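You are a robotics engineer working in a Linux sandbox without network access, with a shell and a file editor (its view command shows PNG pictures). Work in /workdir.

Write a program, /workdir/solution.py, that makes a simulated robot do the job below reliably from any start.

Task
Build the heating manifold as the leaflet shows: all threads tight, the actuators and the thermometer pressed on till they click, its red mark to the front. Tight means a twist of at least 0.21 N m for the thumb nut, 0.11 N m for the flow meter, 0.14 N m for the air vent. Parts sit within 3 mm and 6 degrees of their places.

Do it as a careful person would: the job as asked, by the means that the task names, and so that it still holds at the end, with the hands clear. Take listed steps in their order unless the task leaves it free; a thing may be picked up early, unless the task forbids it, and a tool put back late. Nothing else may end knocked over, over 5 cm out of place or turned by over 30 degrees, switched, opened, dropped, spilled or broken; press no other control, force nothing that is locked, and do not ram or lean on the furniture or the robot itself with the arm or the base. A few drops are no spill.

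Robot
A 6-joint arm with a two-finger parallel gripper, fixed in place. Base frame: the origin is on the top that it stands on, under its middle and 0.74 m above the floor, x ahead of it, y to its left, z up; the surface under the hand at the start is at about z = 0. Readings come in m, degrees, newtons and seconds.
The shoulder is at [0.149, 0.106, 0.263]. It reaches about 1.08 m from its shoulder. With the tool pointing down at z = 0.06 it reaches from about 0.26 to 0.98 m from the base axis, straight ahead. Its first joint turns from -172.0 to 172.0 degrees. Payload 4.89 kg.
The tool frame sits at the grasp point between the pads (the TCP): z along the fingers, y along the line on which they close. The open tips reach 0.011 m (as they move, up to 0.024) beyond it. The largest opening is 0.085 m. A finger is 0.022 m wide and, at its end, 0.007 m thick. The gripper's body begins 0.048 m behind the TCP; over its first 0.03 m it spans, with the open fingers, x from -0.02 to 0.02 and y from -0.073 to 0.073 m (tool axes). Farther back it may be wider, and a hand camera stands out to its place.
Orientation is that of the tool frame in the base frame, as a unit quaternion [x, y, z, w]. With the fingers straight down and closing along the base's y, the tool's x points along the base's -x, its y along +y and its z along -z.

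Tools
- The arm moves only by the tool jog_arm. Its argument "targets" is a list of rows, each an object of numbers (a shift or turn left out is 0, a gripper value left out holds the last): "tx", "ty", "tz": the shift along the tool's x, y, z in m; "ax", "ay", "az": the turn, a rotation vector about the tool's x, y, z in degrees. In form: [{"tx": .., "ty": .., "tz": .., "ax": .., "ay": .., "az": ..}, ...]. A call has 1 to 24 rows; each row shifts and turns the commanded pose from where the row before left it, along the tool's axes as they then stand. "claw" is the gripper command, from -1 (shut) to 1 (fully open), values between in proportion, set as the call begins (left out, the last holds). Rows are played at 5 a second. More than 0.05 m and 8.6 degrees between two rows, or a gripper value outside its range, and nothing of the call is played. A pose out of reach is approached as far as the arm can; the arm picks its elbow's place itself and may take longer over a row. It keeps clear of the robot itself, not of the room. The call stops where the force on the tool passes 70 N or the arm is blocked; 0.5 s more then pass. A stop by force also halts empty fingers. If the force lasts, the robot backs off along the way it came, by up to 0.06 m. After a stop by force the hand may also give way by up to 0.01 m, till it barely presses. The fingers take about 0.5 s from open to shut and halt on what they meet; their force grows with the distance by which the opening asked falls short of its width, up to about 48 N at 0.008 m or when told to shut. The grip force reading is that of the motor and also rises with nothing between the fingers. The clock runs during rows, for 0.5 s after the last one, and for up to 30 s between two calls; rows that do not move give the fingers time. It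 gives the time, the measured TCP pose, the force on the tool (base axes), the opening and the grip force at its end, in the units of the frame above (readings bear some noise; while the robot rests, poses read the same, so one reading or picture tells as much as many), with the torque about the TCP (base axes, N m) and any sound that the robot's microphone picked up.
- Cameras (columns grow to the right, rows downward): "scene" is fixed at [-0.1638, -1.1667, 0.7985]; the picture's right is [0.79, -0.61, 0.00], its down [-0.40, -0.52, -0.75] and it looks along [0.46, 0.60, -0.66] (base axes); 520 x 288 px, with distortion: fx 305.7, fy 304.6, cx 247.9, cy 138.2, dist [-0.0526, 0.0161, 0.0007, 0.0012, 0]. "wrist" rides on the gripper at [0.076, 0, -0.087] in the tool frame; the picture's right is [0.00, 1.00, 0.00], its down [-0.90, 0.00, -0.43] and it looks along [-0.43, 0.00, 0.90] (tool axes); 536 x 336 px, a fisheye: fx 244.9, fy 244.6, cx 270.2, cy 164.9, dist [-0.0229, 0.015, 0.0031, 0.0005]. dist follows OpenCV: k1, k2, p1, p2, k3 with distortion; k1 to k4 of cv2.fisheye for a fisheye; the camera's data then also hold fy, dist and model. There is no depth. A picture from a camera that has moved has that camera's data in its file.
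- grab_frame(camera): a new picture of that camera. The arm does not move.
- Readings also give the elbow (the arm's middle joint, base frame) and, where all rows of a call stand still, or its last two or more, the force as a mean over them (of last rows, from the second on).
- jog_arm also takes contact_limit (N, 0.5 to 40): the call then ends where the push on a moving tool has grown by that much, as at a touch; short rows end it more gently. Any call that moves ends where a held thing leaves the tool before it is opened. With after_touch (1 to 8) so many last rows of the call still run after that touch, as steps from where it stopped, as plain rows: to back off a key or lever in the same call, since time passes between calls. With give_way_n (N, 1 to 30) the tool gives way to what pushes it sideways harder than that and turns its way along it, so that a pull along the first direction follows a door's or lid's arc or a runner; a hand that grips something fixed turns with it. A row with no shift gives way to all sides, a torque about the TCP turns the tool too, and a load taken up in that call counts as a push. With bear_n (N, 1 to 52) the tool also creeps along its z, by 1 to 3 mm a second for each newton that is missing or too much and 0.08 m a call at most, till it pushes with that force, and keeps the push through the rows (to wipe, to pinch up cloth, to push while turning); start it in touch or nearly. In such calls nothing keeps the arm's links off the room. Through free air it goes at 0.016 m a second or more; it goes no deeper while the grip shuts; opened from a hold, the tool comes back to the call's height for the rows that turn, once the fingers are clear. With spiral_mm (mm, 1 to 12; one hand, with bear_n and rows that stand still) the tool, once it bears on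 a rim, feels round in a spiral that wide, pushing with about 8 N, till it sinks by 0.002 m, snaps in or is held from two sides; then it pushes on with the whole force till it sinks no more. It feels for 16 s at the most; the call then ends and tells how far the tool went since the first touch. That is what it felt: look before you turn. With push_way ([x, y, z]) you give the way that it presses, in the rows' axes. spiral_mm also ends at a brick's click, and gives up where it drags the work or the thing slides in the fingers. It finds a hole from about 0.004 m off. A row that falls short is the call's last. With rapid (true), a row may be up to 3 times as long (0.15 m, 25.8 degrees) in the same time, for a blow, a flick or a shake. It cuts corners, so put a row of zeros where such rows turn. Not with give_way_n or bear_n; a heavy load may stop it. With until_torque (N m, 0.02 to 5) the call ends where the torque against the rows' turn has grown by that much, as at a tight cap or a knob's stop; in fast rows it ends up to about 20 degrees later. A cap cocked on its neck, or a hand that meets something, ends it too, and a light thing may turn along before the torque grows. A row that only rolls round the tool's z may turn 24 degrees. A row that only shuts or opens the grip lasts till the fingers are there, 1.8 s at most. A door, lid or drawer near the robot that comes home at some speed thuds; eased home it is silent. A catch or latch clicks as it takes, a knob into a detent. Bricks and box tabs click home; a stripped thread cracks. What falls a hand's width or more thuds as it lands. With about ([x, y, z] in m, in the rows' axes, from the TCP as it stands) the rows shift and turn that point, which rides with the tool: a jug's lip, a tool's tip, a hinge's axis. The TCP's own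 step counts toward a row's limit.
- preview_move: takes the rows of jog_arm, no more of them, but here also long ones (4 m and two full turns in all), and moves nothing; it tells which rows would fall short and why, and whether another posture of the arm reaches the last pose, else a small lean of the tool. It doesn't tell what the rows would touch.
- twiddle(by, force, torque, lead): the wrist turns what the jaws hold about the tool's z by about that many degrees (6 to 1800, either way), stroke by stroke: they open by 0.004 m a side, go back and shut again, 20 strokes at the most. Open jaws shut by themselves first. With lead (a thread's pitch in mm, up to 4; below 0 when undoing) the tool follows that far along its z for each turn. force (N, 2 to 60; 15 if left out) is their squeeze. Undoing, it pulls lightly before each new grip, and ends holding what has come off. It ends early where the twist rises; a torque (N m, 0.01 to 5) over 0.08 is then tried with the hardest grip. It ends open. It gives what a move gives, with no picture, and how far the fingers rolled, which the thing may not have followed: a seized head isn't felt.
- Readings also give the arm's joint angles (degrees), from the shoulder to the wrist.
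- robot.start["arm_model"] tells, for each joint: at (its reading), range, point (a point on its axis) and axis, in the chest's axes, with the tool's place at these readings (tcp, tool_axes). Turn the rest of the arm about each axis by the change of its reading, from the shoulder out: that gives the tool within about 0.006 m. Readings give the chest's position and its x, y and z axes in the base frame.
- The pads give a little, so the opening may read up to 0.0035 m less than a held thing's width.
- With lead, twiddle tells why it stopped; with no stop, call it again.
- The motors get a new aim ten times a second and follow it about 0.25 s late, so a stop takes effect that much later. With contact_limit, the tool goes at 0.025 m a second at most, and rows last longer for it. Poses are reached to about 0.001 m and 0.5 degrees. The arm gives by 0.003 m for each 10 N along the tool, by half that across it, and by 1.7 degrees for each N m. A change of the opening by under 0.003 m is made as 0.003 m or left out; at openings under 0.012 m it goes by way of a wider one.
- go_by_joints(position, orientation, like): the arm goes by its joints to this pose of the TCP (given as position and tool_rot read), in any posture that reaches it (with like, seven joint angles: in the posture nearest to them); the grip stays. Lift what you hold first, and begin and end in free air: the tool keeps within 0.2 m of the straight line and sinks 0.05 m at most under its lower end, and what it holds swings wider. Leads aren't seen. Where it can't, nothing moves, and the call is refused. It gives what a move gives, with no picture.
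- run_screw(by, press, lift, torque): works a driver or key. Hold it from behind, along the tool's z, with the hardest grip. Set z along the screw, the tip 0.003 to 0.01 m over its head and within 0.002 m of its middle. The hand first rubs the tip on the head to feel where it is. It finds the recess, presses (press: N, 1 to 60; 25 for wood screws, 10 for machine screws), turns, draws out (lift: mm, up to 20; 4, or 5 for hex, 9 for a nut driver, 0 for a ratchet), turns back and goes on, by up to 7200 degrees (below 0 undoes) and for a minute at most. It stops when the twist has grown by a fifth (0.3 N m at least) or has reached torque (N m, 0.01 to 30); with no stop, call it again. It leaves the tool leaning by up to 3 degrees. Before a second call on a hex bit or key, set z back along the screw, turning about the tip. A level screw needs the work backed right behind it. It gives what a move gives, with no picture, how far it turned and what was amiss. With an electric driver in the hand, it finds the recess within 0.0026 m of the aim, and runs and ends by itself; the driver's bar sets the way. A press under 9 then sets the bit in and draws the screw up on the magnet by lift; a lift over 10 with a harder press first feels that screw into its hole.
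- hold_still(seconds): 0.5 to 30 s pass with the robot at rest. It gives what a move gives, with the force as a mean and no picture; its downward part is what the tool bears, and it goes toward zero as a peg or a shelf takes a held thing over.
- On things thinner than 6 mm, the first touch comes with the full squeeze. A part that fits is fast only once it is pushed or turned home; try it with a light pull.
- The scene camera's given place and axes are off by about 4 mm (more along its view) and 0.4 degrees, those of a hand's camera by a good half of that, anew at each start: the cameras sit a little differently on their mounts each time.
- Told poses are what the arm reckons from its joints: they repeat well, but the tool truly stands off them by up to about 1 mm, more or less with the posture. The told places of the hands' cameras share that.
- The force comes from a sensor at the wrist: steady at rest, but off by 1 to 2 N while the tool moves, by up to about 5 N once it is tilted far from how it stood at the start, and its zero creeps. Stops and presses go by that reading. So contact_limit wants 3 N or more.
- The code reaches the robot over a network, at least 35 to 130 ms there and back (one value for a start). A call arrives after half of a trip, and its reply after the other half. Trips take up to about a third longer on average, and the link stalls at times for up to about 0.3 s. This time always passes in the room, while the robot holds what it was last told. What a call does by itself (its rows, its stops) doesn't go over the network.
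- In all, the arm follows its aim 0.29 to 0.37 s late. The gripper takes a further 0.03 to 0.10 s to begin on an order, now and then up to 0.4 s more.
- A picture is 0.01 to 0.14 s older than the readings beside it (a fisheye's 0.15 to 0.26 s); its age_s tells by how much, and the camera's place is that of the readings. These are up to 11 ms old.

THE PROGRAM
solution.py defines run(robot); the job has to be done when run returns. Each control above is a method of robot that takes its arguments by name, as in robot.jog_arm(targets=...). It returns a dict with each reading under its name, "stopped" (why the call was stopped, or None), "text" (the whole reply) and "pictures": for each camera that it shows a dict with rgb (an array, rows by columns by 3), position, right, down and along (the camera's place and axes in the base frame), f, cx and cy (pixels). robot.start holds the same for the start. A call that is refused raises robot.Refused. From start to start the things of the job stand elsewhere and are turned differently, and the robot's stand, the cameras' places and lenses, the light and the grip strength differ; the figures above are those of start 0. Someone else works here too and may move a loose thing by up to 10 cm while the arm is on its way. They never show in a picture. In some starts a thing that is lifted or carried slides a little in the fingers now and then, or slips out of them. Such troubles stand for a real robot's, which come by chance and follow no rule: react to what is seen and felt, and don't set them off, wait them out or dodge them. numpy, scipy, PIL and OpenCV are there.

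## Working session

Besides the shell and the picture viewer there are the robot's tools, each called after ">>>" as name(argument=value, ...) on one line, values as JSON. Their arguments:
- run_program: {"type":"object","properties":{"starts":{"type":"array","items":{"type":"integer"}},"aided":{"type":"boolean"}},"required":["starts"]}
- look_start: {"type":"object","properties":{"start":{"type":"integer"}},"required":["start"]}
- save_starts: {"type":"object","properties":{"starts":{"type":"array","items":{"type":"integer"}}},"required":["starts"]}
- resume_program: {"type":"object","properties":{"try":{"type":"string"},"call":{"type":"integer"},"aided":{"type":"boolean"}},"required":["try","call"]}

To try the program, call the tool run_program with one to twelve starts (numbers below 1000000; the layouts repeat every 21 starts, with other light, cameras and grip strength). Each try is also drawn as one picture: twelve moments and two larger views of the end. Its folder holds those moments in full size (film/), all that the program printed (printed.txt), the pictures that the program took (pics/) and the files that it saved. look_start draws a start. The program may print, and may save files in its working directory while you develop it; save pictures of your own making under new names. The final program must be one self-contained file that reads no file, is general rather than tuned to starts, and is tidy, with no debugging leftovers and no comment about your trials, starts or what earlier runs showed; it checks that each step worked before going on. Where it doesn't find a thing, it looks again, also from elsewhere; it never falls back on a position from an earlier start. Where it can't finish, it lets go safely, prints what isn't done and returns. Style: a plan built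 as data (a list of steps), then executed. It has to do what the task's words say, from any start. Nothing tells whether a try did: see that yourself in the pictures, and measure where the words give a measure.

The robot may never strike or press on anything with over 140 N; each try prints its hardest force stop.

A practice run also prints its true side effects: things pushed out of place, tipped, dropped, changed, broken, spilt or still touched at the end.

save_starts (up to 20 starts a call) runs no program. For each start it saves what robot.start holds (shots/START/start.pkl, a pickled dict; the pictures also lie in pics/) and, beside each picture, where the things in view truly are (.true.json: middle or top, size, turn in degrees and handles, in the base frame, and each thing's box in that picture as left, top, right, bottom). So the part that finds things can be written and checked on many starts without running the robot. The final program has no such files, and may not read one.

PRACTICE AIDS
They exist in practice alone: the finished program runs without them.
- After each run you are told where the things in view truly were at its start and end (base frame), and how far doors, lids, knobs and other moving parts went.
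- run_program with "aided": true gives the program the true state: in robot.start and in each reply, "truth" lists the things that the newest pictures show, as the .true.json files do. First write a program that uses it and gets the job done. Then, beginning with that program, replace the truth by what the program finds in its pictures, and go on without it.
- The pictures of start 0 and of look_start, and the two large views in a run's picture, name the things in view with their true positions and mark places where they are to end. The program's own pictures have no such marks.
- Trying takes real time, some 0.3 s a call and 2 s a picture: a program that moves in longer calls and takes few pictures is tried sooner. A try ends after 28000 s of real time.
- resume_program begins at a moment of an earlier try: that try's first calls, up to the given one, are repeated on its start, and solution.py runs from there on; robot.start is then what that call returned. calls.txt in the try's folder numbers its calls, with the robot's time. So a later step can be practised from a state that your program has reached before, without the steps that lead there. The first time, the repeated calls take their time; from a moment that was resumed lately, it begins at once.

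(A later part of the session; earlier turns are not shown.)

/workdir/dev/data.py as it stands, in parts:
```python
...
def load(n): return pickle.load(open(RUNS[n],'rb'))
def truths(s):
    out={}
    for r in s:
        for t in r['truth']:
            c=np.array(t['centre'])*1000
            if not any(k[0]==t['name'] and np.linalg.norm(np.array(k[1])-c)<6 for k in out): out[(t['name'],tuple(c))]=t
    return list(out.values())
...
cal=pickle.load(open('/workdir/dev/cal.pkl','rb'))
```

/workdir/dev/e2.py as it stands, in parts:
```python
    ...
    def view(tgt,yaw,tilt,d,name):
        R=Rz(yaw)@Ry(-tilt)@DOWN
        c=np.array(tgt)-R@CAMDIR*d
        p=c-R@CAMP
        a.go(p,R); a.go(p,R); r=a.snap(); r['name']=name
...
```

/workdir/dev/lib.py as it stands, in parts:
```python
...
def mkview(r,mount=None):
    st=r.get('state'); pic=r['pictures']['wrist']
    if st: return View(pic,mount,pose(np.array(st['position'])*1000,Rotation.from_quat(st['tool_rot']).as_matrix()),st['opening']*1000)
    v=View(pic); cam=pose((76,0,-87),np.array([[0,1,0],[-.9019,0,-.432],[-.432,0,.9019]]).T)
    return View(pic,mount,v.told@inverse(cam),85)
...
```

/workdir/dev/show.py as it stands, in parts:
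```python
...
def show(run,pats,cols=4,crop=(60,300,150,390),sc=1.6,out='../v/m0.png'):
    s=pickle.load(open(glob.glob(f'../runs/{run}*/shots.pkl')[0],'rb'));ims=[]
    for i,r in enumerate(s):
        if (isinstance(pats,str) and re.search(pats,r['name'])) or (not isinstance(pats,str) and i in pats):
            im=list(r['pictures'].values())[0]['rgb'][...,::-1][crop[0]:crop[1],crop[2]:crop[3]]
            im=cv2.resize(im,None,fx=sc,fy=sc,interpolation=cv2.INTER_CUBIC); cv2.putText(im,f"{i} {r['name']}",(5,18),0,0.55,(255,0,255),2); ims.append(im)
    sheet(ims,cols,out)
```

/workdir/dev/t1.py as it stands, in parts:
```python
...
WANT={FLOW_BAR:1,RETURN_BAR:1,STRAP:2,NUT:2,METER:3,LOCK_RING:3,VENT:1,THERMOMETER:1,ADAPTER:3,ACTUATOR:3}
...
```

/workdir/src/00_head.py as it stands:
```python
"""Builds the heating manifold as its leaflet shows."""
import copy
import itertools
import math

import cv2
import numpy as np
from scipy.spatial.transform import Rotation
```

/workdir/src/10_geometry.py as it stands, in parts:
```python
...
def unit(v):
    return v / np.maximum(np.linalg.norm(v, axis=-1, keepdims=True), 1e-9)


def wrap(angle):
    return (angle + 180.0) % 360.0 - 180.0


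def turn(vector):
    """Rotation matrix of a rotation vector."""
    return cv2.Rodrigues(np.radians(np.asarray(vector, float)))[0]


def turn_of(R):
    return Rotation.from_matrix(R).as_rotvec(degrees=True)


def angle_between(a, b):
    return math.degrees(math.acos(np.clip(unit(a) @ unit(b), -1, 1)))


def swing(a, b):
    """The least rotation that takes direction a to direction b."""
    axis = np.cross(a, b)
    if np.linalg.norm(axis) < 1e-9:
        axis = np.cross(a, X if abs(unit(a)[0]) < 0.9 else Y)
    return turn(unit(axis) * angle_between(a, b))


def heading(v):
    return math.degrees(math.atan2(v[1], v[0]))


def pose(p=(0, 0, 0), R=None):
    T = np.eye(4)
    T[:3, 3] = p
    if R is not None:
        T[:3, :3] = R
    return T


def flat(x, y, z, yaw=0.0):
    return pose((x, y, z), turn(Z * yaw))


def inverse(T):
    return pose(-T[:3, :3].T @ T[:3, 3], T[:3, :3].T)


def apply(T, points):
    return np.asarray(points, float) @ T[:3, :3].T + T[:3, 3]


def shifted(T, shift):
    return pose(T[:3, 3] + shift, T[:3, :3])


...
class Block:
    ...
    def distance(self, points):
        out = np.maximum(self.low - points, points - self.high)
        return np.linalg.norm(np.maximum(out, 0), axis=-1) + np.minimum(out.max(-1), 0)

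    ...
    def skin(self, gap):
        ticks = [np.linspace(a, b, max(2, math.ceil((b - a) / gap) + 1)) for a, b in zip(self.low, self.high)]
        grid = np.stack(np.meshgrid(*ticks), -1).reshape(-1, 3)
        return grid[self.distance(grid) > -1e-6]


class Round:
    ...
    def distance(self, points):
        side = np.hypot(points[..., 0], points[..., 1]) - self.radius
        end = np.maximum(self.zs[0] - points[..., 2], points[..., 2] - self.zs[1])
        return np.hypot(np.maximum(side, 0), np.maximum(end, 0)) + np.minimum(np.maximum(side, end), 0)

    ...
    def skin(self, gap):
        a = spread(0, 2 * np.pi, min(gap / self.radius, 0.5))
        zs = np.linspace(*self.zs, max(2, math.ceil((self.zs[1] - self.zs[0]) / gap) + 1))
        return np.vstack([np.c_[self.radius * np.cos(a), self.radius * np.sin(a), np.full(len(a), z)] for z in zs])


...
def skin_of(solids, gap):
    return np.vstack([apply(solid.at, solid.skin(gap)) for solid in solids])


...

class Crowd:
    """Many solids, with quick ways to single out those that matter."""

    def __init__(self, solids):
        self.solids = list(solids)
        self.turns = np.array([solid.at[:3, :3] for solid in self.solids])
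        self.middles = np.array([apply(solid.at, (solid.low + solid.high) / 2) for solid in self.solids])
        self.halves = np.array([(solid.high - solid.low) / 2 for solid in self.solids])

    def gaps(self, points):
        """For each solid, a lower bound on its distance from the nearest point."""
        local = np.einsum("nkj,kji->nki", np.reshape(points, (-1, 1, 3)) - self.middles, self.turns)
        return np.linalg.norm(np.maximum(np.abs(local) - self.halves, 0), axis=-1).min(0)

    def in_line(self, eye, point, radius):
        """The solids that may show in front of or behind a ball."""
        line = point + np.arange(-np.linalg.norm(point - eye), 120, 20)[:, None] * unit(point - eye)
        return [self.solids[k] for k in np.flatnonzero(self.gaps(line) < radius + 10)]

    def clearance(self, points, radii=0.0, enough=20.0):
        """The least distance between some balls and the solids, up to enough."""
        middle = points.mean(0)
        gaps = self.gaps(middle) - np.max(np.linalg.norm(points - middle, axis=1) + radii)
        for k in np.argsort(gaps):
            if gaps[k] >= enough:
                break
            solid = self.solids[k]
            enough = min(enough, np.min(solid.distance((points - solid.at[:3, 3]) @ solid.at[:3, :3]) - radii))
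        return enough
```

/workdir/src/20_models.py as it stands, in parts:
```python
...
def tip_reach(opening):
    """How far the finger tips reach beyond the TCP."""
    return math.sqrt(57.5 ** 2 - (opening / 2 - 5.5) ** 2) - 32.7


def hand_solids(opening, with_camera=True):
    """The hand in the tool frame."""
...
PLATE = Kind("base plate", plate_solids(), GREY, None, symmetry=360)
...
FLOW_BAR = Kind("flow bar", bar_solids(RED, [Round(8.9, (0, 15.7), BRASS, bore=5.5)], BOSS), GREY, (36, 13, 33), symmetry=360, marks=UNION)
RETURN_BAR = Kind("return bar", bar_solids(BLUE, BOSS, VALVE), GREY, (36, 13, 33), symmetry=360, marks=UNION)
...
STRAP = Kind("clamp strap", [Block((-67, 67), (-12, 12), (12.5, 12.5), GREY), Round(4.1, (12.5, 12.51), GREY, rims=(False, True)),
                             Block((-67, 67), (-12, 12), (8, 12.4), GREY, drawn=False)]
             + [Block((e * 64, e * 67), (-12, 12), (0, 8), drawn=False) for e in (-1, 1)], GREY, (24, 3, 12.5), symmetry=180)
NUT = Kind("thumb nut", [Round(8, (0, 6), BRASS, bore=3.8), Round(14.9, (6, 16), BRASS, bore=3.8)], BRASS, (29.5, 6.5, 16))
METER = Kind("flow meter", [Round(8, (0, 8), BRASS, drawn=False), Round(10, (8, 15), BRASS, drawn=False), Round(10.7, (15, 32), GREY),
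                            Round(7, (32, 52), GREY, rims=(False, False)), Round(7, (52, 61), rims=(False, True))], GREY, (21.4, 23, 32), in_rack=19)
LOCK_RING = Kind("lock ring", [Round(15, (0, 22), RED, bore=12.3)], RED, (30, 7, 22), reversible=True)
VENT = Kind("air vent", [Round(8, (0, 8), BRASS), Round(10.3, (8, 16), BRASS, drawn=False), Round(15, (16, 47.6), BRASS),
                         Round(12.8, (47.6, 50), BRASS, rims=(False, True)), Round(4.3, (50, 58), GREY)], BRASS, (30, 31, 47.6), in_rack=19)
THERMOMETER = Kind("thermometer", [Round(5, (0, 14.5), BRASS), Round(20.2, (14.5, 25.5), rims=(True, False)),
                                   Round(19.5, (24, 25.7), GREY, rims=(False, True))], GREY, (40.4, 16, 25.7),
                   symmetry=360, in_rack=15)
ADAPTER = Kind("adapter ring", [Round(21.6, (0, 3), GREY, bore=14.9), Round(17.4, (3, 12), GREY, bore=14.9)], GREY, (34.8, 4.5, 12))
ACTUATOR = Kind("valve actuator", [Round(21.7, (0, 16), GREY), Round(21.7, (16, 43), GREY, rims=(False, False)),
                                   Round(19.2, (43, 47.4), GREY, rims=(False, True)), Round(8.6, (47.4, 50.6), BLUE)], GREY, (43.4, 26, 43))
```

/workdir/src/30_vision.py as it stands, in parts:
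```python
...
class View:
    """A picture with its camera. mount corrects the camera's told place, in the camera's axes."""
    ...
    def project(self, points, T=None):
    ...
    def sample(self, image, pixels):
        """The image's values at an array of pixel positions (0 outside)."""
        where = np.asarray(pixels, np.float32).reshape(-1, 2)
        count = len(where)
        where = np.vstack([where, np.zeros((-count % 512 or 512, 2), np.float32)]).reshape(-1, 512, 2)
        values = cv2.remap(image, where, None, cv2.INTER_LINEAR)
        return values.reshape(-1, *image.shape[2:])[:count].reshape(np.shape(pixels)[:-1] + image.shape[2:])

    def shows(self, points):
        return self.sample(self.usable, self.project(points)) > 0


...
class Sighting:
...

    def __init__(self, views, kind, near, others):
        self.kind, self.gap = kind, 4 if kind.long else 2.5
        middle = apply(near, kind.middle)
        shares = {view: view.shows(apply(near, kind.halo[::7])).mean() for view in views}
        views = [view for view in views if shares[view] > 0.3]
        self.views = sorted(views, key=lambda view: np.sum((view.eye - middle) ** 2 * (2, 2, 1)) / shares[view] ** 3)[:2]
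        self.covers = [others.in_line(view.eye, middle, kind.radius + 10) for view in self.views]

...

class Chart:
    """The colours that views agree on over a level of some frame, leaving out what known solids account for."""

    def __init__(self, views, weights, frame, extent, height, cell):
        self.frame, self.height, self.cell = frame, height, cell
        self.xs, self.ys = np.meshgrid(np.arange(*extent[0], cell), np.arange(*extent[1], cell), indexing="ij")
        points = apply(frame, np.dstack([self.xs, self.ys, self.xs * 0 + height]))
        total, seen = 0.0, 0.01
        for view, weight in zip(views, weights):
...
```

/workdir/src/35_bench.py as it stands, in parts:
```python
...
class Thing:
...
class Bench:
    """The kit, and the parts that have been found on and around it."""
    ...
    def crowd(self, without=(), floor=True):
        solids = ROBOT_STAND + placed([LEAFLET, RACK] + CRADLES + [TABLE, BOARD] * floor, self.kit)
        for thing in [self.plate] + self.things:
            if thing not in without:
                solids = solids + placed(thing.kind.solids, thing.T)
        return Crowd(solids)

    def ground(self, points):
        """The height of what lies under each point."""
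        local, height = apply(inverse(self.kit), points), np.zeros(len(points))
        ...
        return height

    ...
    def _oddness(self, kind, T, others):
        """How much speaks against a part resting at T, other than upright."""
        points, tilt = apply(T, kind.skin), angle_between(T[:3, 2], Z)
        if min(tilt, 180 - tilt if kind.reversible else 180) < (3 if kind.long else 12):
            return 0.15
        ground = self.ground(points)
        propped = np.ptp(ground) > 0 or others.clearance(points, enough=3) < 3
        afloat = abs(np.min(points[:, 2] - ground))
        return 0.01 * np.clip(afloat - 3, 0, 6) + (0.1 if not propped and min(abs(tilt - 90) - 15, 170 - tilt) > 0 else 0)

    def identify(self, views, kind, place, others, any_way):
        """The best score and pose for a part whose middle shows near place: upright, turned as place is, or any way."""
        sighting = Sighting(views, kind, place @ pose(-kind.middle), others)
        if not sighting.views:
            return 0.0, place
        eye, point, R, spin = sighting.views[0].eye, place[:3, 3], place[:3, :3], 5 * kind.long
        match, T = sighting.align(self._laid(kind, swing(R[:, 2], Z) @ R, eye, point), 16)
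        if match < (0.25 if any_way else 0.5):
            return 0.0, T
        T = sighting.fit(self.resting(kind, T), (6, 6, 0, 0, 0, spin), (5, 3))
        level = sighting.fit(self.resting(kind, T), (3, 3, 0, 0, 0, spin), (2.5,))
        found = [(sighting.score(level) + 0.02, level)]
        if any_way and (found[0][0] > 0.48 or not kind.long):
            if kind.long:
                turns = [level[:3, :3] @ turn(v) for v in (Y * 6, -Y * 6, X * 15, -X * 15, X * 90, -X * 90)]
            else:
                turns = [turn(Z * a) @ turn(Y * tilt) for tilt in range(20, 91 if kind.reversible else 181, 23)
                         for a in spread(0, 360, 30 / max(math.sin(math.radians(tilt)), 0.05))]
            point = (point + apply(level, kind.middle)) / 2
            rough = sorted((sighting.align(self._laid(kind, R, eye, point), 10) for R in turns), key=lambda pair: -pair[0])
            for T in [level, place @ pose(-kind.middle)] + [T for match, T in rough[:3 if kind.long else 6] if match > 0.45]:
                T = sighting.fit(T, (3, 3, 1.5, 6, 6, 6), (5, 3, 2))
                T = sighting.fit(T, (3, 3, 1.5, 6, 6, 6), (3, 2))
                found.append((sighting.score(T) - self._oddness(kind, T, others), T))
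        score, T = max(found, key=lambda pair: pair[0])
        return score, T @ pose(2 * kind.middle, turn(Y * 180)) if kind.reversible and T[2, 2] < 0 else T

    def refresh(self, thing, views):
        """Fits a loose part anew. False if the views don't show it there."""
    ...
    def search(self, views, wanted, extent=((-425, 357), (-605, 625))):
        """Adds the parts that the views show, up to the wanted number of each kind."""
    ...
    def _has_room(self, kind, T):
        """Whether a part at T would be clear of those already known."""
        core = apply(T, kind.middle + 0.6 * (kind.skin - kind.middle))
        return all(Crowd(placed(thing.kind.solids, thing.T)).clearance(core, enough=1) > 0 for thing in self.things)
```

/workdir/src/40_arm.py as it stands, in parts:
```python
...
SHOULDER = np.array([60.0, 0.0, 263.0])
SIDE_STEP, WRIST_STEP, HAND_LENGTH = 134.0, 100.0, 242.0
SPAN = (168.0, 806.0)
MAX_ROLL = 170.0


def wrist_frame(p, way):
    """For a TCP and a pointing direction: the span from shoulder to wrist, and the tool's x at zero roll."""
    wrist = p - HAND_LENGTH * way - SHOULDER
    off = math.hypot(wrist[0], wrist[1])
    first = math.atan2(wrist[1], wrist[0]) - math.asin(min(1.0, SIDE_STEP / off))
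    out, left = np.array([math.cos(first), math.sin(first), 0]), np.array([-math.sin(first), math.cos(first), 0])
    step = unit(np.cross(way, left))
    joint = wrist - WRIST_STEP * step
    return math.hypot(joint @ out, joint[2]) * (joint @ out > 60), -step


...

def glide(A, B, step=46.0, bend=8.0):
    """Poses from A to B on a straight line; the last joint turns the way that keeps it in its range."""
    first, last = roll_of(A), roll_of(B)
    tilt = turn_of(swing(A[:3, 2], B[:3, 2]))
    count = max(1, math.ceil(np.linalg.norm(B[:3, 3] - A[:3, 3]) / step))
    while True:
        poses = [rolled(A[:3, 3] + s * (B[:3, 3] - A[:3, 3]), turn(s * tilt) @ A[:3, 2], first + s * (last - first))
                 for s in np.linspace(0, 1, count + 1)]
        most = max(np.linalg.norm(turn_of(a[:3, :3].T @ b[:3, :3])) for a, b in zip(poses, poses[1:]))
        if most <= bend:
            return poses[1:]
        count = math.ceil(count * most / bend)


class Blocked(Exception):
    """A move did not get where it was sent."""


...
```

```bash
cd /workdir && python - <<'E'
p='src/10_geometry.py'; s=open(p).read()
a=s.index('class Crowd:')
s=s[:a]+'''class Crowd:
    """Many solids, with quick ways to single out those that matter."""

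    def __init__(self, solids):
        self.solids = list(solids)
        middles = np.array([apply(solid.at, (solid.low + solid.high) / 2) for solid in self.solids])
        halves = np.array([np.abs(solid.at[:3, :3]) @ (solid.high - solid.low) / 2 for solid in self.solids])
        self.low, self.high = middles - halves, middles + halves

    def _gaps(self, low, high):
        """For each solid, a lower bound on its distance from a box."""
        return np.linalg.norm(np.maximum(np.maximum(self.low - high, low - self.high), 0), axis=-1)

    def in_line(self, eye, point, radius):
        """The solids that may show in front of or behind a ball."""
        line = point + np.arange(-np.linalg.norm(point - eye), 120, 20)[:, None, None] * unit(point - eye)
        return [self.solids[k] for k in np.flatnonzero(self._gaps(line, line).min(0) < radius + 10)]

    def clearance(self, points, enough):
        """The least distance between the points and the solids, up to enough."""
        gaps = self._gaps(points.min(0), points.max(0))
        for k in np.argsort(gaps):
            if gaps[k] > max(enough, 0):
                break
            solid = self.solids[k]
            enough = min(enough, solid.distance((points - solid.at[:3, 3]) @ solid.at[:3, :3]).min())
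        return enough
'''
open(p,'w').write(s)

p='src/35_bench.py'; s=open(p).read()
a=s.index('        ground = self.ground(points)\n        propped'); b=s.index('    def identify')
s=s[:a]+'''        heights, out = points[:, 2] - self.ground(points), points - apply(T, kind.middle)
        feet = out[heights < heights.min() + 2] @ unit(T[:3, 2] * (1, 1, 0))
        propped = np.ptp(self.ground(points + 5 * unit(out))) > 0 or others.clearance(points, 3) < 3
        steady = propped or tilt > 170 or feet.min() < 3 and feet.max() > -3
        return 0.01 * np.clip(abs(heights.min()) - 3, 0, 6) + (0 if steady else 0.1)

'''+s[b:]
s=s.replace("clearance(core, enough=1)","clearance(core, 1)")
open(p,'w').write(s)

p='src/30_vision.py'; s=open(p).read()
s=s.replace('''    def __init__(self, views, kind, near, others):''','''    def __init__(self, views, kind, near, others, most=2):''').replace("/ shares[view] ** 3)[:2]","/ shares[view] ** 3)[:most]")
s=s.replace('''class Chart:''','''def toward_mark(view, T):
    """The thermometer's pose, turned about its stem so that x points to the red mark; None if that doesn't show."""
    angles = np.arange(0.0, 360.0, 2.0)
    ring = np.c_[np.cos(np.radians(angles)), np.sin(np.radians(angles)), 0 * angles]
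    points = apply(T, ring[:, None] * np.arange(8.0, 14.1)[:, None] + Z * THERMOMETER.hold[2])
    tones = view.sample(view.tones, view.project(points))
    red = np.mean(tones[..., 1] / (tones[..., 0] + view.dimness) * view.shows(points), axis=1)
    red = np.maximum(red - np.median(red), 0)
    apart = np.abs(wrap(angles - angles[:, None]))
    near = apart[np.argmax((apart < 11) @ red)] < 20
    if red[near].max() < 0.12:
        return None
    return T @ flat(0, 0, 0, heading(red[near] ** 2 @ ring[near]))


class Chart:''')
open(p,'w').write(s)

p='src/40_arm.py'; s=open(p).read()
a=s.index('def wrist_frame'); b=s.index('def glide')
s=s[:a]+'''class Posture:
    """How the arm stands when its TCP is at p and the fingers point along way."""

    def __init__(self, p, way):
        wrist = p - HAND_LENGTH * way - SHOULDER
        first = math.atan2(wrist[1], wrist[0]) - math.asin(min(1.0, SIDE_STEP / math.hypot(wrist[0], wrist[1])))
        out, left = np.array([math.cos(first), math.sin(first), 0]), np.array([-math.sin(first), math.cos(first), 0])
        step = unit(np.array([-way[2] * left[1], way[2] * left[0], way[0] * left[1] - way[1] * left[0]]))
        joint = wrist - WRIST_STEP * step
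        self.zero_roll = -step
        self.links = SHOULDER + np.array([wrist, (wrist + joint) / 2, joint, joint - left * SIDE_STEP / 2, joint - left * SIDE_STEP])
        clear_of_pole = math.degrees(first) > -104 - 0.025 * max(0, wrist @ out - 300)
        self.possible = clear_of_pole and joint @ out > 60 and SPAN[0] < math.hypot(joint @ out, joint[2]) < SPAN[1]


def roll_of(T):
    """The last joint's angle at a tool pose."""
    zero = Posture(T[:3, 3], T[:3, 2]).zero_roll
    return math.degrees(math.atan2(-zero @ T[:3, 1], zero @ T[:3, 0]))


def rolled(p, way, roll):
    """The tool pose at p that points along way with the last joint at roll."""
    x = turn(way * roll) @ Posture(p, way).zero_roll
    return pose(p, np.array([x, np.cross(way, x), way]).T)


def in_reach(T):
    return Posture(T[:3, 3], T[:3, 2]).possible


def reachable(T):
    return in_reach(T) and abs(roll_of(T)) <= MAX_ROLL


'''+s[b:]
s=s.replace("MAX_ROLL = 170.0","MAX_ROLL = 160.0")
a=s.index('class Blocked')
s=s[:a]+'''def rows_through(start, poses):
    steps = [inverse(a) @ b for a, b in zip([start] + poses, poses)]
    return [dict(zip(("tx", "ty", "tz", "ax", "ay", "az"), np.round(np.r_[step[:3, 3] / 1000, turn_of(step[:3, :3])], 7).tolist()))
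            for step in steps]


class Setback(Exception):
    """Something did not go as planned; the step may be tried anew."""


class Arm:
    """The robot's controls in mm and degrees, with the commanded pose kept track of."""

    def __init__(self, robot):
        self.robot = robot
        self.mount = np.eye(4)
        self.sounds = ""
        self._note(robot.start)
        self.aim = self.T

    def _note(self, reply):
        self.reply = reply
        self.T = pose(np.array(reply["position"]) * 1000, Rotation.from_quat(reply["tool_rot"]).as_matrix())
        self.opening, self.squeeze = reply["opening"] * 1000, reply["grip_force"]
        self.force = np.array(reply.get("mean force", reply["force"]), float)
        self.sounds += str(reply.get("heard", ""))
        return reply

    def twiddle(self, **arguments):
        reply = self._note(self.robot.twiddle(**arguments))
        self.aim = self.T
        return reply

    def can_follow(self, poses):
        some = [poses[k] for k in np.unique(np.linspace(0, len(poses) - 1, 24).round().astype(int))]
        return "fall short" not in self.robot.preview_move(targets=rows_through(self.aim, some))["text"]

    def jog(self, poses, opening=None, **options):
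        """Plays a row for each pose. Returns why it stopped early, or None."""
        if opening is not None:
            options["claw"] = float(np.clip(opening / 42.5 - 1, -1, 1))
        for first in range(0, len(poses), 24):
            some = poses[first:first + 24]
            reply = self._note(self.robot.jog_arm(targets=rows_through(self.aim, some), **options))
            stopped = reply["stopped"] or ("out of reach" if "out of reach" in reply["text"] else None)
            self.aim = self.T if stopped or "bear_n" in options else some[-1]
            if stopped:
                return stopped

    def follow(self, poses, opening=None, rest=1):
        stopped = self.jog(poses + [poses[-1]] * rest, opening)
        if stopped:
            raise Setback("the arm stopped: " + stopped)

    def settle(self, T):
        """Goes the short way to T, and once more if that leaves the tool a little off."""
        self.follow(glide(self.aim, T, step=15))
        off = inverse(self.T) @ T
        if np.linalg.norm(off[:3, 3]) > 0.9 or np.linalg.norm(turn_of(off[:3, :3])) > 0.6:
            self.aim = self.T
            self.follow(glide(self.aim, T))

    def creep(self, shift, limit):
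        """Moves by shift, ever more slowly, till a touch of limit newtons. Tells whether there was one."""
        length = np.linalg.norm(shift)
        left = [x for x in np.r_[np.arange(0, 12, 2.0), np.arange(12, length, 5.0)][::-1] if x < length - 0.5]
        return bool(self.jog([shifted(self.aim, shift * (1 - x / length)) for x in left + [0]], contact_limit=limit))

    def roll_to(self, roll):
        """Turns the last joint alone."""
        by = roll - roll_of(self.aim)
        self.follow([self.aim @ flat(0, 0, 0, by * s) for s in np.linspace(0, 1, math.ceil(abs(by) / 23.5) + 2)[1:]])

    def claw(self, opening):
        self.jog([self.aim] * 2, opening)

    def look(self):
        return View(self.robot.grab_frame(camera="wrist")["pictures"]["wrist"], self.mount, self.T, self.opening)
'''
open(p,'w').write(s)
p='src/00_head.py'; s=open(p).read()
s=s.replace("import copy\nimport itertools\nimport math\n","import copy\nimport functools\nimport itertools\nimport math\nfrom collections import Counter, namedtuple\n")
open(p,'w').write(s)
E
cat > src/50_planning.py <<'E'
# ---------------------------------------------------------------- planning moves and grasps

CAMERA, SIGHT = np.array([76.0, 0, -87]), unit(np.array([-0.36, 0, 0.93]))
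STAND_OFF = 45.0
Grip = namedtuple("Grip", "tool width lean cost")
Grasp = namedtuple("Grasp", "tool opening grip")


@functools.lru_cache(None)
def hand_points(opening):
    solids = hand_solids(opening)
    fingers = [solid for solid in solids if solid.high[2] > -30]
    return skin_of(fingers, 5), skin_of([solid for solid in solids if solid not in fingers], 14)


class Body:
    """The hand at some opening with the wrist behind it, and the points of what it holds."""

    def __init__(self, opening, load=None):
        self.fingers, self.rest = hand_points(round(opening))
        self.load = load

    def lowest(self, T):
        return min(apply(T, points)[:, 2].min() for points in (self.fingers, self.rest, self.load) if points is not None)

    def clearance(self, T, crowd, enough):
        groups = [(apply(T, self.fingers), 0), (apply(T, self.rest), 2), (Posture(T[:3, 3], T[:3, 2]).links, 60)]
        for points, margin in groups + ([] if self.load is None else [(apply(T, self.load), 0)]):
            enough = crowd.clearance(points, enough + margin) - margin
        return enough


def raised(T, height):
    """T lifted to a height, and moved toward or away from the robot as far as its reach demands."""
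    T = shifted(T, Z * max(0, height - T[2, 3]))
    out = unit((T[:3, 3] - SHOULDER) * (1, 1, 0))
    for by in sorted(range(-200, 101, 10), key=abs):
        if in_reach(shifted(T, out * by)):
            return shifted(T, out * by)
    return T


def routes(start, goal, body, crowd, hub, margin=15.0):
    """Clear ways from start to goal, the lowest first: up, across and down, if need be by way of the hub."""
    def clear(a, b, need):
        return all(in_reach(T) and body.clearance(T, crowd, need + 0.1) > need for T in glide(a, b, 18, 12)[::-1])

    leaving, arriving = (min(body.clearance(T, crowd, margin + 1) - 1, margin) for T in (start, goal))
    if np.linalg.norm((goal - start)[:2, 3]) < 40 and clear(start, goal, min(leaving, arriving)):
        yield glide(start, goal)
    least = max(T[2, 3] - body.lowest(T) for T in (start, goal)) + 70
    for by_hub, height in itertools.product((False, True), least + np.array([0, 25, 50, 75, 100, 130, 170, 220])):
        tops = [raised(start, height), raised(goal, height)]
        if by_hub:
            tops.insert(1, rolled(hub + Z * height, -Z, (roll_of(start) + roll_of(goal)) / 2))
        if (all(body.clearance(T, crowd, margin + 0.1) > margin for T in tops) and all(clear(a, b, margin) for a, b in zip(tops, tops[1:]))
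                and clear(start, tops[0], min(leaving, 2)) and clear(tops[-1], goal, min(arriving, 2))):
            corners = [start] + tops + [goal]
            legs = [glide(a, b) + [b] for a, b in zip(corners, corners[1:]) if not np.allclose(a, b, atol=0.01)]
            yield sum(legs, [])[:-1] or [goal]


def vantages(point, distance, bearing, crowd):
    """Clear tool poses that have the camera look at a point, best first; bearing is the side the camera should be on."""
    out, found = unit((point - SHOULDER) * (1, 1, 0)), []
    for lean, side, off in itertools.product((0, 15, -15, 30, -30, 45), (0, 25), range(-180, 180, 30)):
        R = swing(-Z, turn(np.cross(out, Z) * lean + out * side) @ -Z) @ turn(Z * (bearing + off)) @ np.diag([1.0, -1, -1])
        T = pose(point - R @ (CAMERA + distance * SIGHT), R)
        if reachable(T):
            found.append((abs(lean) + side + 0.4 * abs(off) + angle_between(R @ SIGHT, -Z), T))
    return (T for _, T in sorted(found, key=lambda pair: pair[0]) if Body(60).clearance(T, crowd, 21) > 20)


@functools.lru_cache(None)
def grips_of(kind):
    """The ways to hold a part: tool poses in its frame, leaning from its axis about the line that the fingers close on."""
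    width, low, high = kind.hold
    grips = []
    for lean, rise, side in itertools.product((0, 10, 20, 30, 40, 50, 60, 75, 90, 105, 120, 135, 150, 180), (0, 2.5, 5), (-1, 1)):
        sin, cos = math.sin(math.radians(lean)), math.cos(math.radians(lean))
        way, up = np.array([sin, 0, -cos]), np.array([cos, 0, sin])
        from_corner = 11 if kind.long else np.clip(0.4 * (high - low) / max(sin, 0.01), 4, 11)
        unheld = rise + from_corner * sin
        if lean <= 60:
            tip = Z * (low + unheld) + (11 - from_corner) * up + X * 10 * sin * kind.long
        elif lean >= 120:
            tip = Z * (high - unheld) - (11 - from_corner) * up
        else:
            tip, unheld = Z * (low + high) / 2 + way * (6 - rise), 0
        if high - low - unheld >= 3 and (lean <= 40 or not kind.long):
            tool = pose(tip - way * tip_reach(width), np.array([np.cross(side * Y, way), side * Y, way]).T)
            grips.append(Grip(tool, width, lean, lean + 4 * rise + (15 if side > 0 and lean else 0)))
    if kind.reversible:
        for side in (-1, 1):
            tool = pose(kind.middle - X * (2 + tip_reach(high)), np.array([-side * Y, side * Z, X]).T * (-1, 1, 1))
            grips.append(Grip(tool, high, 90, 120))
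    return grips


def spins(step):
    return [flat(0, 0, 0, angle) for angle in range(0, 360, step or 15)]


def plan_grasp(thing, bench, now, cost_of_use):
    """The best way to take a part; cost_of_use(grip) tells what it costs to go on with that hold (None: it can't be used)."""
    around, everything = bench.crowd(without=[thing]), bench.crowd()
    options, uses, best = [], {}, (np.inf, None)
    for (k, grip), spin in itertools.product(enumerate(grips_of(thing.kind)), spins(180 * thing.kind.long)):
        T = thing.T @ spin @ grip.tool
        if T[2, 2] < -0.45:
            key = len(options) if thing.kind.symmetry else k
            options.append((grip.cost + 0.4 * angle_between(T[:3, 2], -Z), T, grip._replace(tool=spin @ grip.tool), key))
    for cost, T, grip, key in sorted(options, key=lambda option: option[0]):
        if cost >= best[0]:
            break
        approach = [T @ pose(-Z * back) for back in (0, 12, 28, STAND_OFF)]
        if uses.get(key, 0) is None or not all(reachable(P) for P in (T, approach[-1], shifted(T, Z * 20))):
            continue
        cost += 0.02 * abs(roll_of(T) - roll_of(now))
        room = Body(grip.width).clearance(T, around, 8) if cost < best[0] else 0
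        for gap in (7, 4) if room > 1.5 else ():
            space = min(Body(grip.width + 2 * gap).clearance(P, everything, 6) for P in approach)
            if space > 1.5 and Body(grip.width).clearance(shifted(T, Z * 20), around, 2) > 1.5:
                if key not in uses:
                    uses[key] = cost_of_use(grip)
                if uses[key] is not None:
                    total = cost + uses[key] + 3 * (7 - gap) + 4 * max(0, min(gap, 5) - space)
                    best = min(best, (total, Grasp(T, grip.width + 2 * gap, grip)), key=lambda pair: pair[0])
                break
    return best[1]


def plan_placing(kind, in_hand, width, places, lift, crowd, roll):
    """The cost and the tool pose for bringing a held part straight down from lift to the best of some places, or (None, None)."""
    options, best = [], (np.inf, None)
    for place in places:
        T = place @ inverse(in_hand)
        if T[2, 2] < -0.45 and reachable(T) and reachable(shifted(T, Z * lift)):
            options.append((0.03 * abs(roll_of(T) - roll), T))
    for cost, T in sorted(options, key=lambda option: option[0]):
        if cost >= best[0]:
            break
        space = 6
        for height in np.linspace(0, lift, math.ceil(lift / 15) + 1):
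            if space > 1.5:
                space = Body(width + 8).clearance(shifted(T, Z * height), crowd, space)
        if space > 1.5:
            best = min(best, (cost + 3 * (6 - space), T), key=lambda pair: pair[0])
    return best if best[1] is not None else (None, None)
E
cat > src/25_plan.py <<'E'
# ---------------------------------------------------------------- the plan
# A step brings a part to its seat, given in the frame of its host. Coming down, the part meets what it
# goes over at the height entry above the seat and comes to a halt at halt; from there it may have to be
# screwed or pressed home.

Step = namedtuple("Step", "kind host seat entry halt finish", defaults=(0, None))
Screw = namedtuple("Screw", "lead torque")
Press = namedtuple("Press", "forces")
CLICK = Press((32, 42, 52))
CIRCUITS = (25, -25, -75)

PLAN = [
    Step(FLOW_BAR, PLATE, flat(45, 0, 41.2, 90), entry=20),
    Step(RETURN_BAR, PLATE, flat(-45, 0, 41.2, 90), entry=20),
    *[Step(STRAP, PLATE, flat(0, y, 69.2), entry=22) for y in (115, -115)],
    *[Step(NUT, PLATE, flat(0, y, 82), entry=15, halt=7.5, finish=Screw(1.25, 0.36)) for y in (115, -115)],
    *[Step(METER, FLOW_BAR, flat(x, 0, 39), entry=7, halt=6, finish=Screw(2, 0.24)) for x in CIRCUITS],
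    *[Step(LOCK_RING, FLOW_BAR, flat(x, 0, 36), entry=65) for x in CIRCUITS],
    Step(VENT, RETURN_BAR, flat(75, 0, 39), entry=7, halt=6, finish=Screw(2, 0.28)),
    Step(THERMOMETER, FLOW_BAR, flat(75, 0, 39.7, 90), entry=12, halt=11, finish=CLICK),
    *[Step(ADAPTER, RETURN_BAR, flat(x, 0, 36), entry=15) for x in CIRCUITS],
    *[Step(ACTUATOR, RETURN_BAR, flat(x, 0, 40), entry=11, halt=2, finish=CLICK) for x in CIRCUITS],
]
PARTS = Counter(step.kind for step in PLAN)
E
cd dev && cat > t8.py <<'E'
from t1 import *
def surveyed(n):
    f=f'/tmp/bench{n}.pkl'; KIND={k.name:k for k in WANT}
    if not os.path.exists(f):
        s=load(n);K,M=cal[n]; b=Bench(K); b.search([mkview(r,M) for r in s[1:10]],WANT)
        for r in s[10:]:
            c=np.array(near(r,truths(s))['centre'])*1000; th=min([x for x in b.things if x.kind.name==r['name']],key=lambda x:np.linalg.norm(x.middle-c)); b.refresh(th,[mkview(r,M)])
        pickle.dump((K,[(t.kind.name,t.T) for t in b.things]),open(f,'wb'))
    K,L=pickle.load(open(f,'rb')); b=Bench(K); b.things=[Thing(KIND[k],T) for k,T in L]; return b
for n in map(int,sys.argv[1:]):
    b=surveyed(n); now=rolled(apply(b.kit,(0,0,250)),-Z,0); out=[]; t0=time.time(); tr=0
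    for st in PLAN:
        host=b.plate if st.host is PLATE else [t for t in b.things if t.kind is st.host][0]
        c=[t for t in b.things if t.kind is st.kind and not t.fitted]
        if not c: out.append('MISSING'); continue
        th=c[0]; seat=host.T@st.seat; cr=b.crowd(without=[th]); places=[shifted(seat,Z*st.halt)@sp for sp in spins(st.kind.symmetry)]
        use=lambda g:plan_placing(st.kind,inverse(g.tool),g.width,places,st.entry+18,cr,0)[0] if g.lean<=60 else None
        g=plan_grasp(th,b,now,use)
        if g is None: out.append('%s NONE t%.0f %s'%(st.kind.name[:6],th.tilt,np.round(apply(inverse(b.kit),th.middle))))
        else:
            H=inverse(g.grip.tool); c2,T=plan_placing(st.kind,H,g.grip.width,places,st.entry+18,cr,roll_of(g.tool)); t1=time.time()
            r1=next(routes(now,g.tool@pose(-Z*45),Body(g.opening),b.crowd(),apply(b.kit,(-40,0,0))),None)
            hov=shifted(T,Z*(st.entry+18-st.halt)); r2=next(routes(shifted(g.tool,Z*20),hov,Body(g.grip.width,apply(H,st.kind.skin[::3])),cr,apply(b.kit,(-40,0,0))),None); now=T; tr+=time.time()-t1
            if g.grip.cost>0 or g.opening-g.grip.width<14 or not r1 or not r2: out.append('%s t%.0f l%d c%d/%.0f o%d r%s,%s'%(st.kind.name[:6],th.tilt,g.grip.lean,g.grip.cost,c2,g.opening-g.grip.width,r1 and len(r1),r2 and len(r2)))
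        th.T=seat; th.fitted=True
    print(n,'%.0f/%.0f s'%(time.time()-t0,tr),' | '.join(out))
E
python t8.py 0 4 9 15 1 2 & cd /workdir/dev; sleep 1; python t8.py 3 6 7 11 17 18 19 > /tmp/o2; wait; cat /tmp/o2
```

```text
0 2/1 s clamp  t9 l0 c20/1 o14 r26,10 | clamp  t0 l30 c30/1 o14 r12,17 | thumb  t20 l40 c50/0 o14 r33,11 | adapte t0 l10 c10/1 o14 r19,16 | valve  t0 l20 c20/0 o14 r42,15 | valve  t0 l20 c20/0 o14 r15,15 | valve  t0 l10 c10/0 o14 r13,13
4 2/1 s clamp  t0 l30 c30/0 o14 r22,12 | clamp  t5 l0 c20/3 o14 r15,19 | thumb  NONE t68 [ 180. -225.   13.] | adapte t0 l10 c10/3 o14 r21,21 | valve  t0 l10 c25/0 o14 r11,15 | valve  t0 l20 c20/0 o14 r24,15 | valve  t0 l10 c10/0 o14 r14,14
9 2/1 s clamp  t6 l0 c20/0 o14 r14,12 | clamp  NONE t7 [ 61. 435.  13.] | lock r NONE t87 [ 184. -445.   14.] | valve  t0 l10 c10/0 o14 r20,16 | valve  t0 l10 c10/2 o14 r13,14
15 2/1 s clamp  NONE t7 [-75. 451.  12.] | clamp  t5 l0 c20/3 o14 r17,19 | thumb  t0 l10 c10/0 o14 r12,13 | lock r t86 l50 c50/3 o14 r19,17 | adapte t0 l10 c10/3 o14 r17,13 | adapte t0 l20 c20/0 o14 r46,13 | valve  t0 l20 c20/0 o14 r45,15 | valve  t0 l10 c10/0 o14 r15,14 | valve  t0 l10 c10/0 o14 r14,14
1 3/1 s clamp  t0 l30 c30/1 o14 r22,12 | clamp  NONE t10 [125. 456.  14.] | lock r NONE t90 [-194.  -40.   14.] | adapte t0 l20 c20/1 o14 r26,14 | valve  t0 l10 c10/0 o14 r16,15
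2 2/1 s return t0 l10 c10/2 o14 r19,21 | clamp  t0 l30 c30/1 o14 r22,12 | clamp  NONE t6 [151. 420.  13.]
3 2/1 s clamp  t0 l30 c30/0 o14 r22,12 | clamp  NONE t7 [132. 422.  14.] | thumb  t27 l10 c10/0 o14 r13,7 | lock r NONE t90 [-203.  -38.   12.] | adapte t0 l10 c10/2 o14 r17,16 | adapte t0 l40 c40/4 o14 r16,27 | valve  t0 l20 c20/0 o14 r24,16 | valve  t0 l10 c10/0 o14 r47,14 | valve  t0 l10 c10/0 o14 r14,14
6 2/1 s clamp  t0 l30 c30/0 o14 r22,12 | adapte t0 l10 c10/2 o14 r17,15 | adapte t28 l40 c40/2 o14 r46,16 | valve  t0 l20 c20/0 o14 r20,15 | valve  t0 l20 c20/0 o14 r15,15 | valve  t0 l10 c10/0 o14 r14,14
7 2/1 s clamp  t0 l30 c30/0 o14 r22,12 | clamp  NONE t7 [127. 426.  14.] | adapte t0 l10 c10/3 o14 r21,22 | valve  t0 l10 c10/0 o14 r20,15 | valve  t0 l30 c30/4 o14 r15,20 | valve  t0 l10 c10/1 o14 r19,14
11 2/1 s return t0 l10 c10/2 o14 r19,21 | clamp  t0 l30 c30/1 o14 r22,12 | clamp  NONE t7 [109. 426.  14.] | thumb  t60 l40 c40/0 o14 r32,12 | lock r t0 l0 c0/3 o14 rNone,None
17 2/1 s clamp  t0 l30 c30/0 o14 r22,12 | clamp  t6 l0 c20/1 o14 r15,19 | thumb  t0 l30 c30/0 o14 r16,15 | thumb  t0 l10 c10/0 o14 r16,8 | lock r NONE t87 [ 199. -264.   15.] | adapte t0 l10 c10/2 o14 r19,13 | valve  t0 l20 c20/1 o14 r18,16 | valve  t0 l20 c20/0 o14 r15,15 | valve  t0 l10 c10/0 o14 r14,14
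18 3/1 s clamp  t0 l30 c30/1 o14 r21,12 | clamp  NONE t7 [159. 410.  12.] | thumb  t0 l10 c10/0 o14 r17,14 | lock r t88 l40 c40/2 o14 r18,17 | lock r NONE t84 [ 200. -411.   15.] | valve  t0 l10 c10/1 o14 r14,15 | valve  t0 l10 c10/0 o14 r17,15
19 2/1 s clamp  NONE t5 [-51. 425.  13.] | thumb  NONE t114 [-107.  228.   28.] | valve  t0 l10 c10/1 o14 r17,15
```

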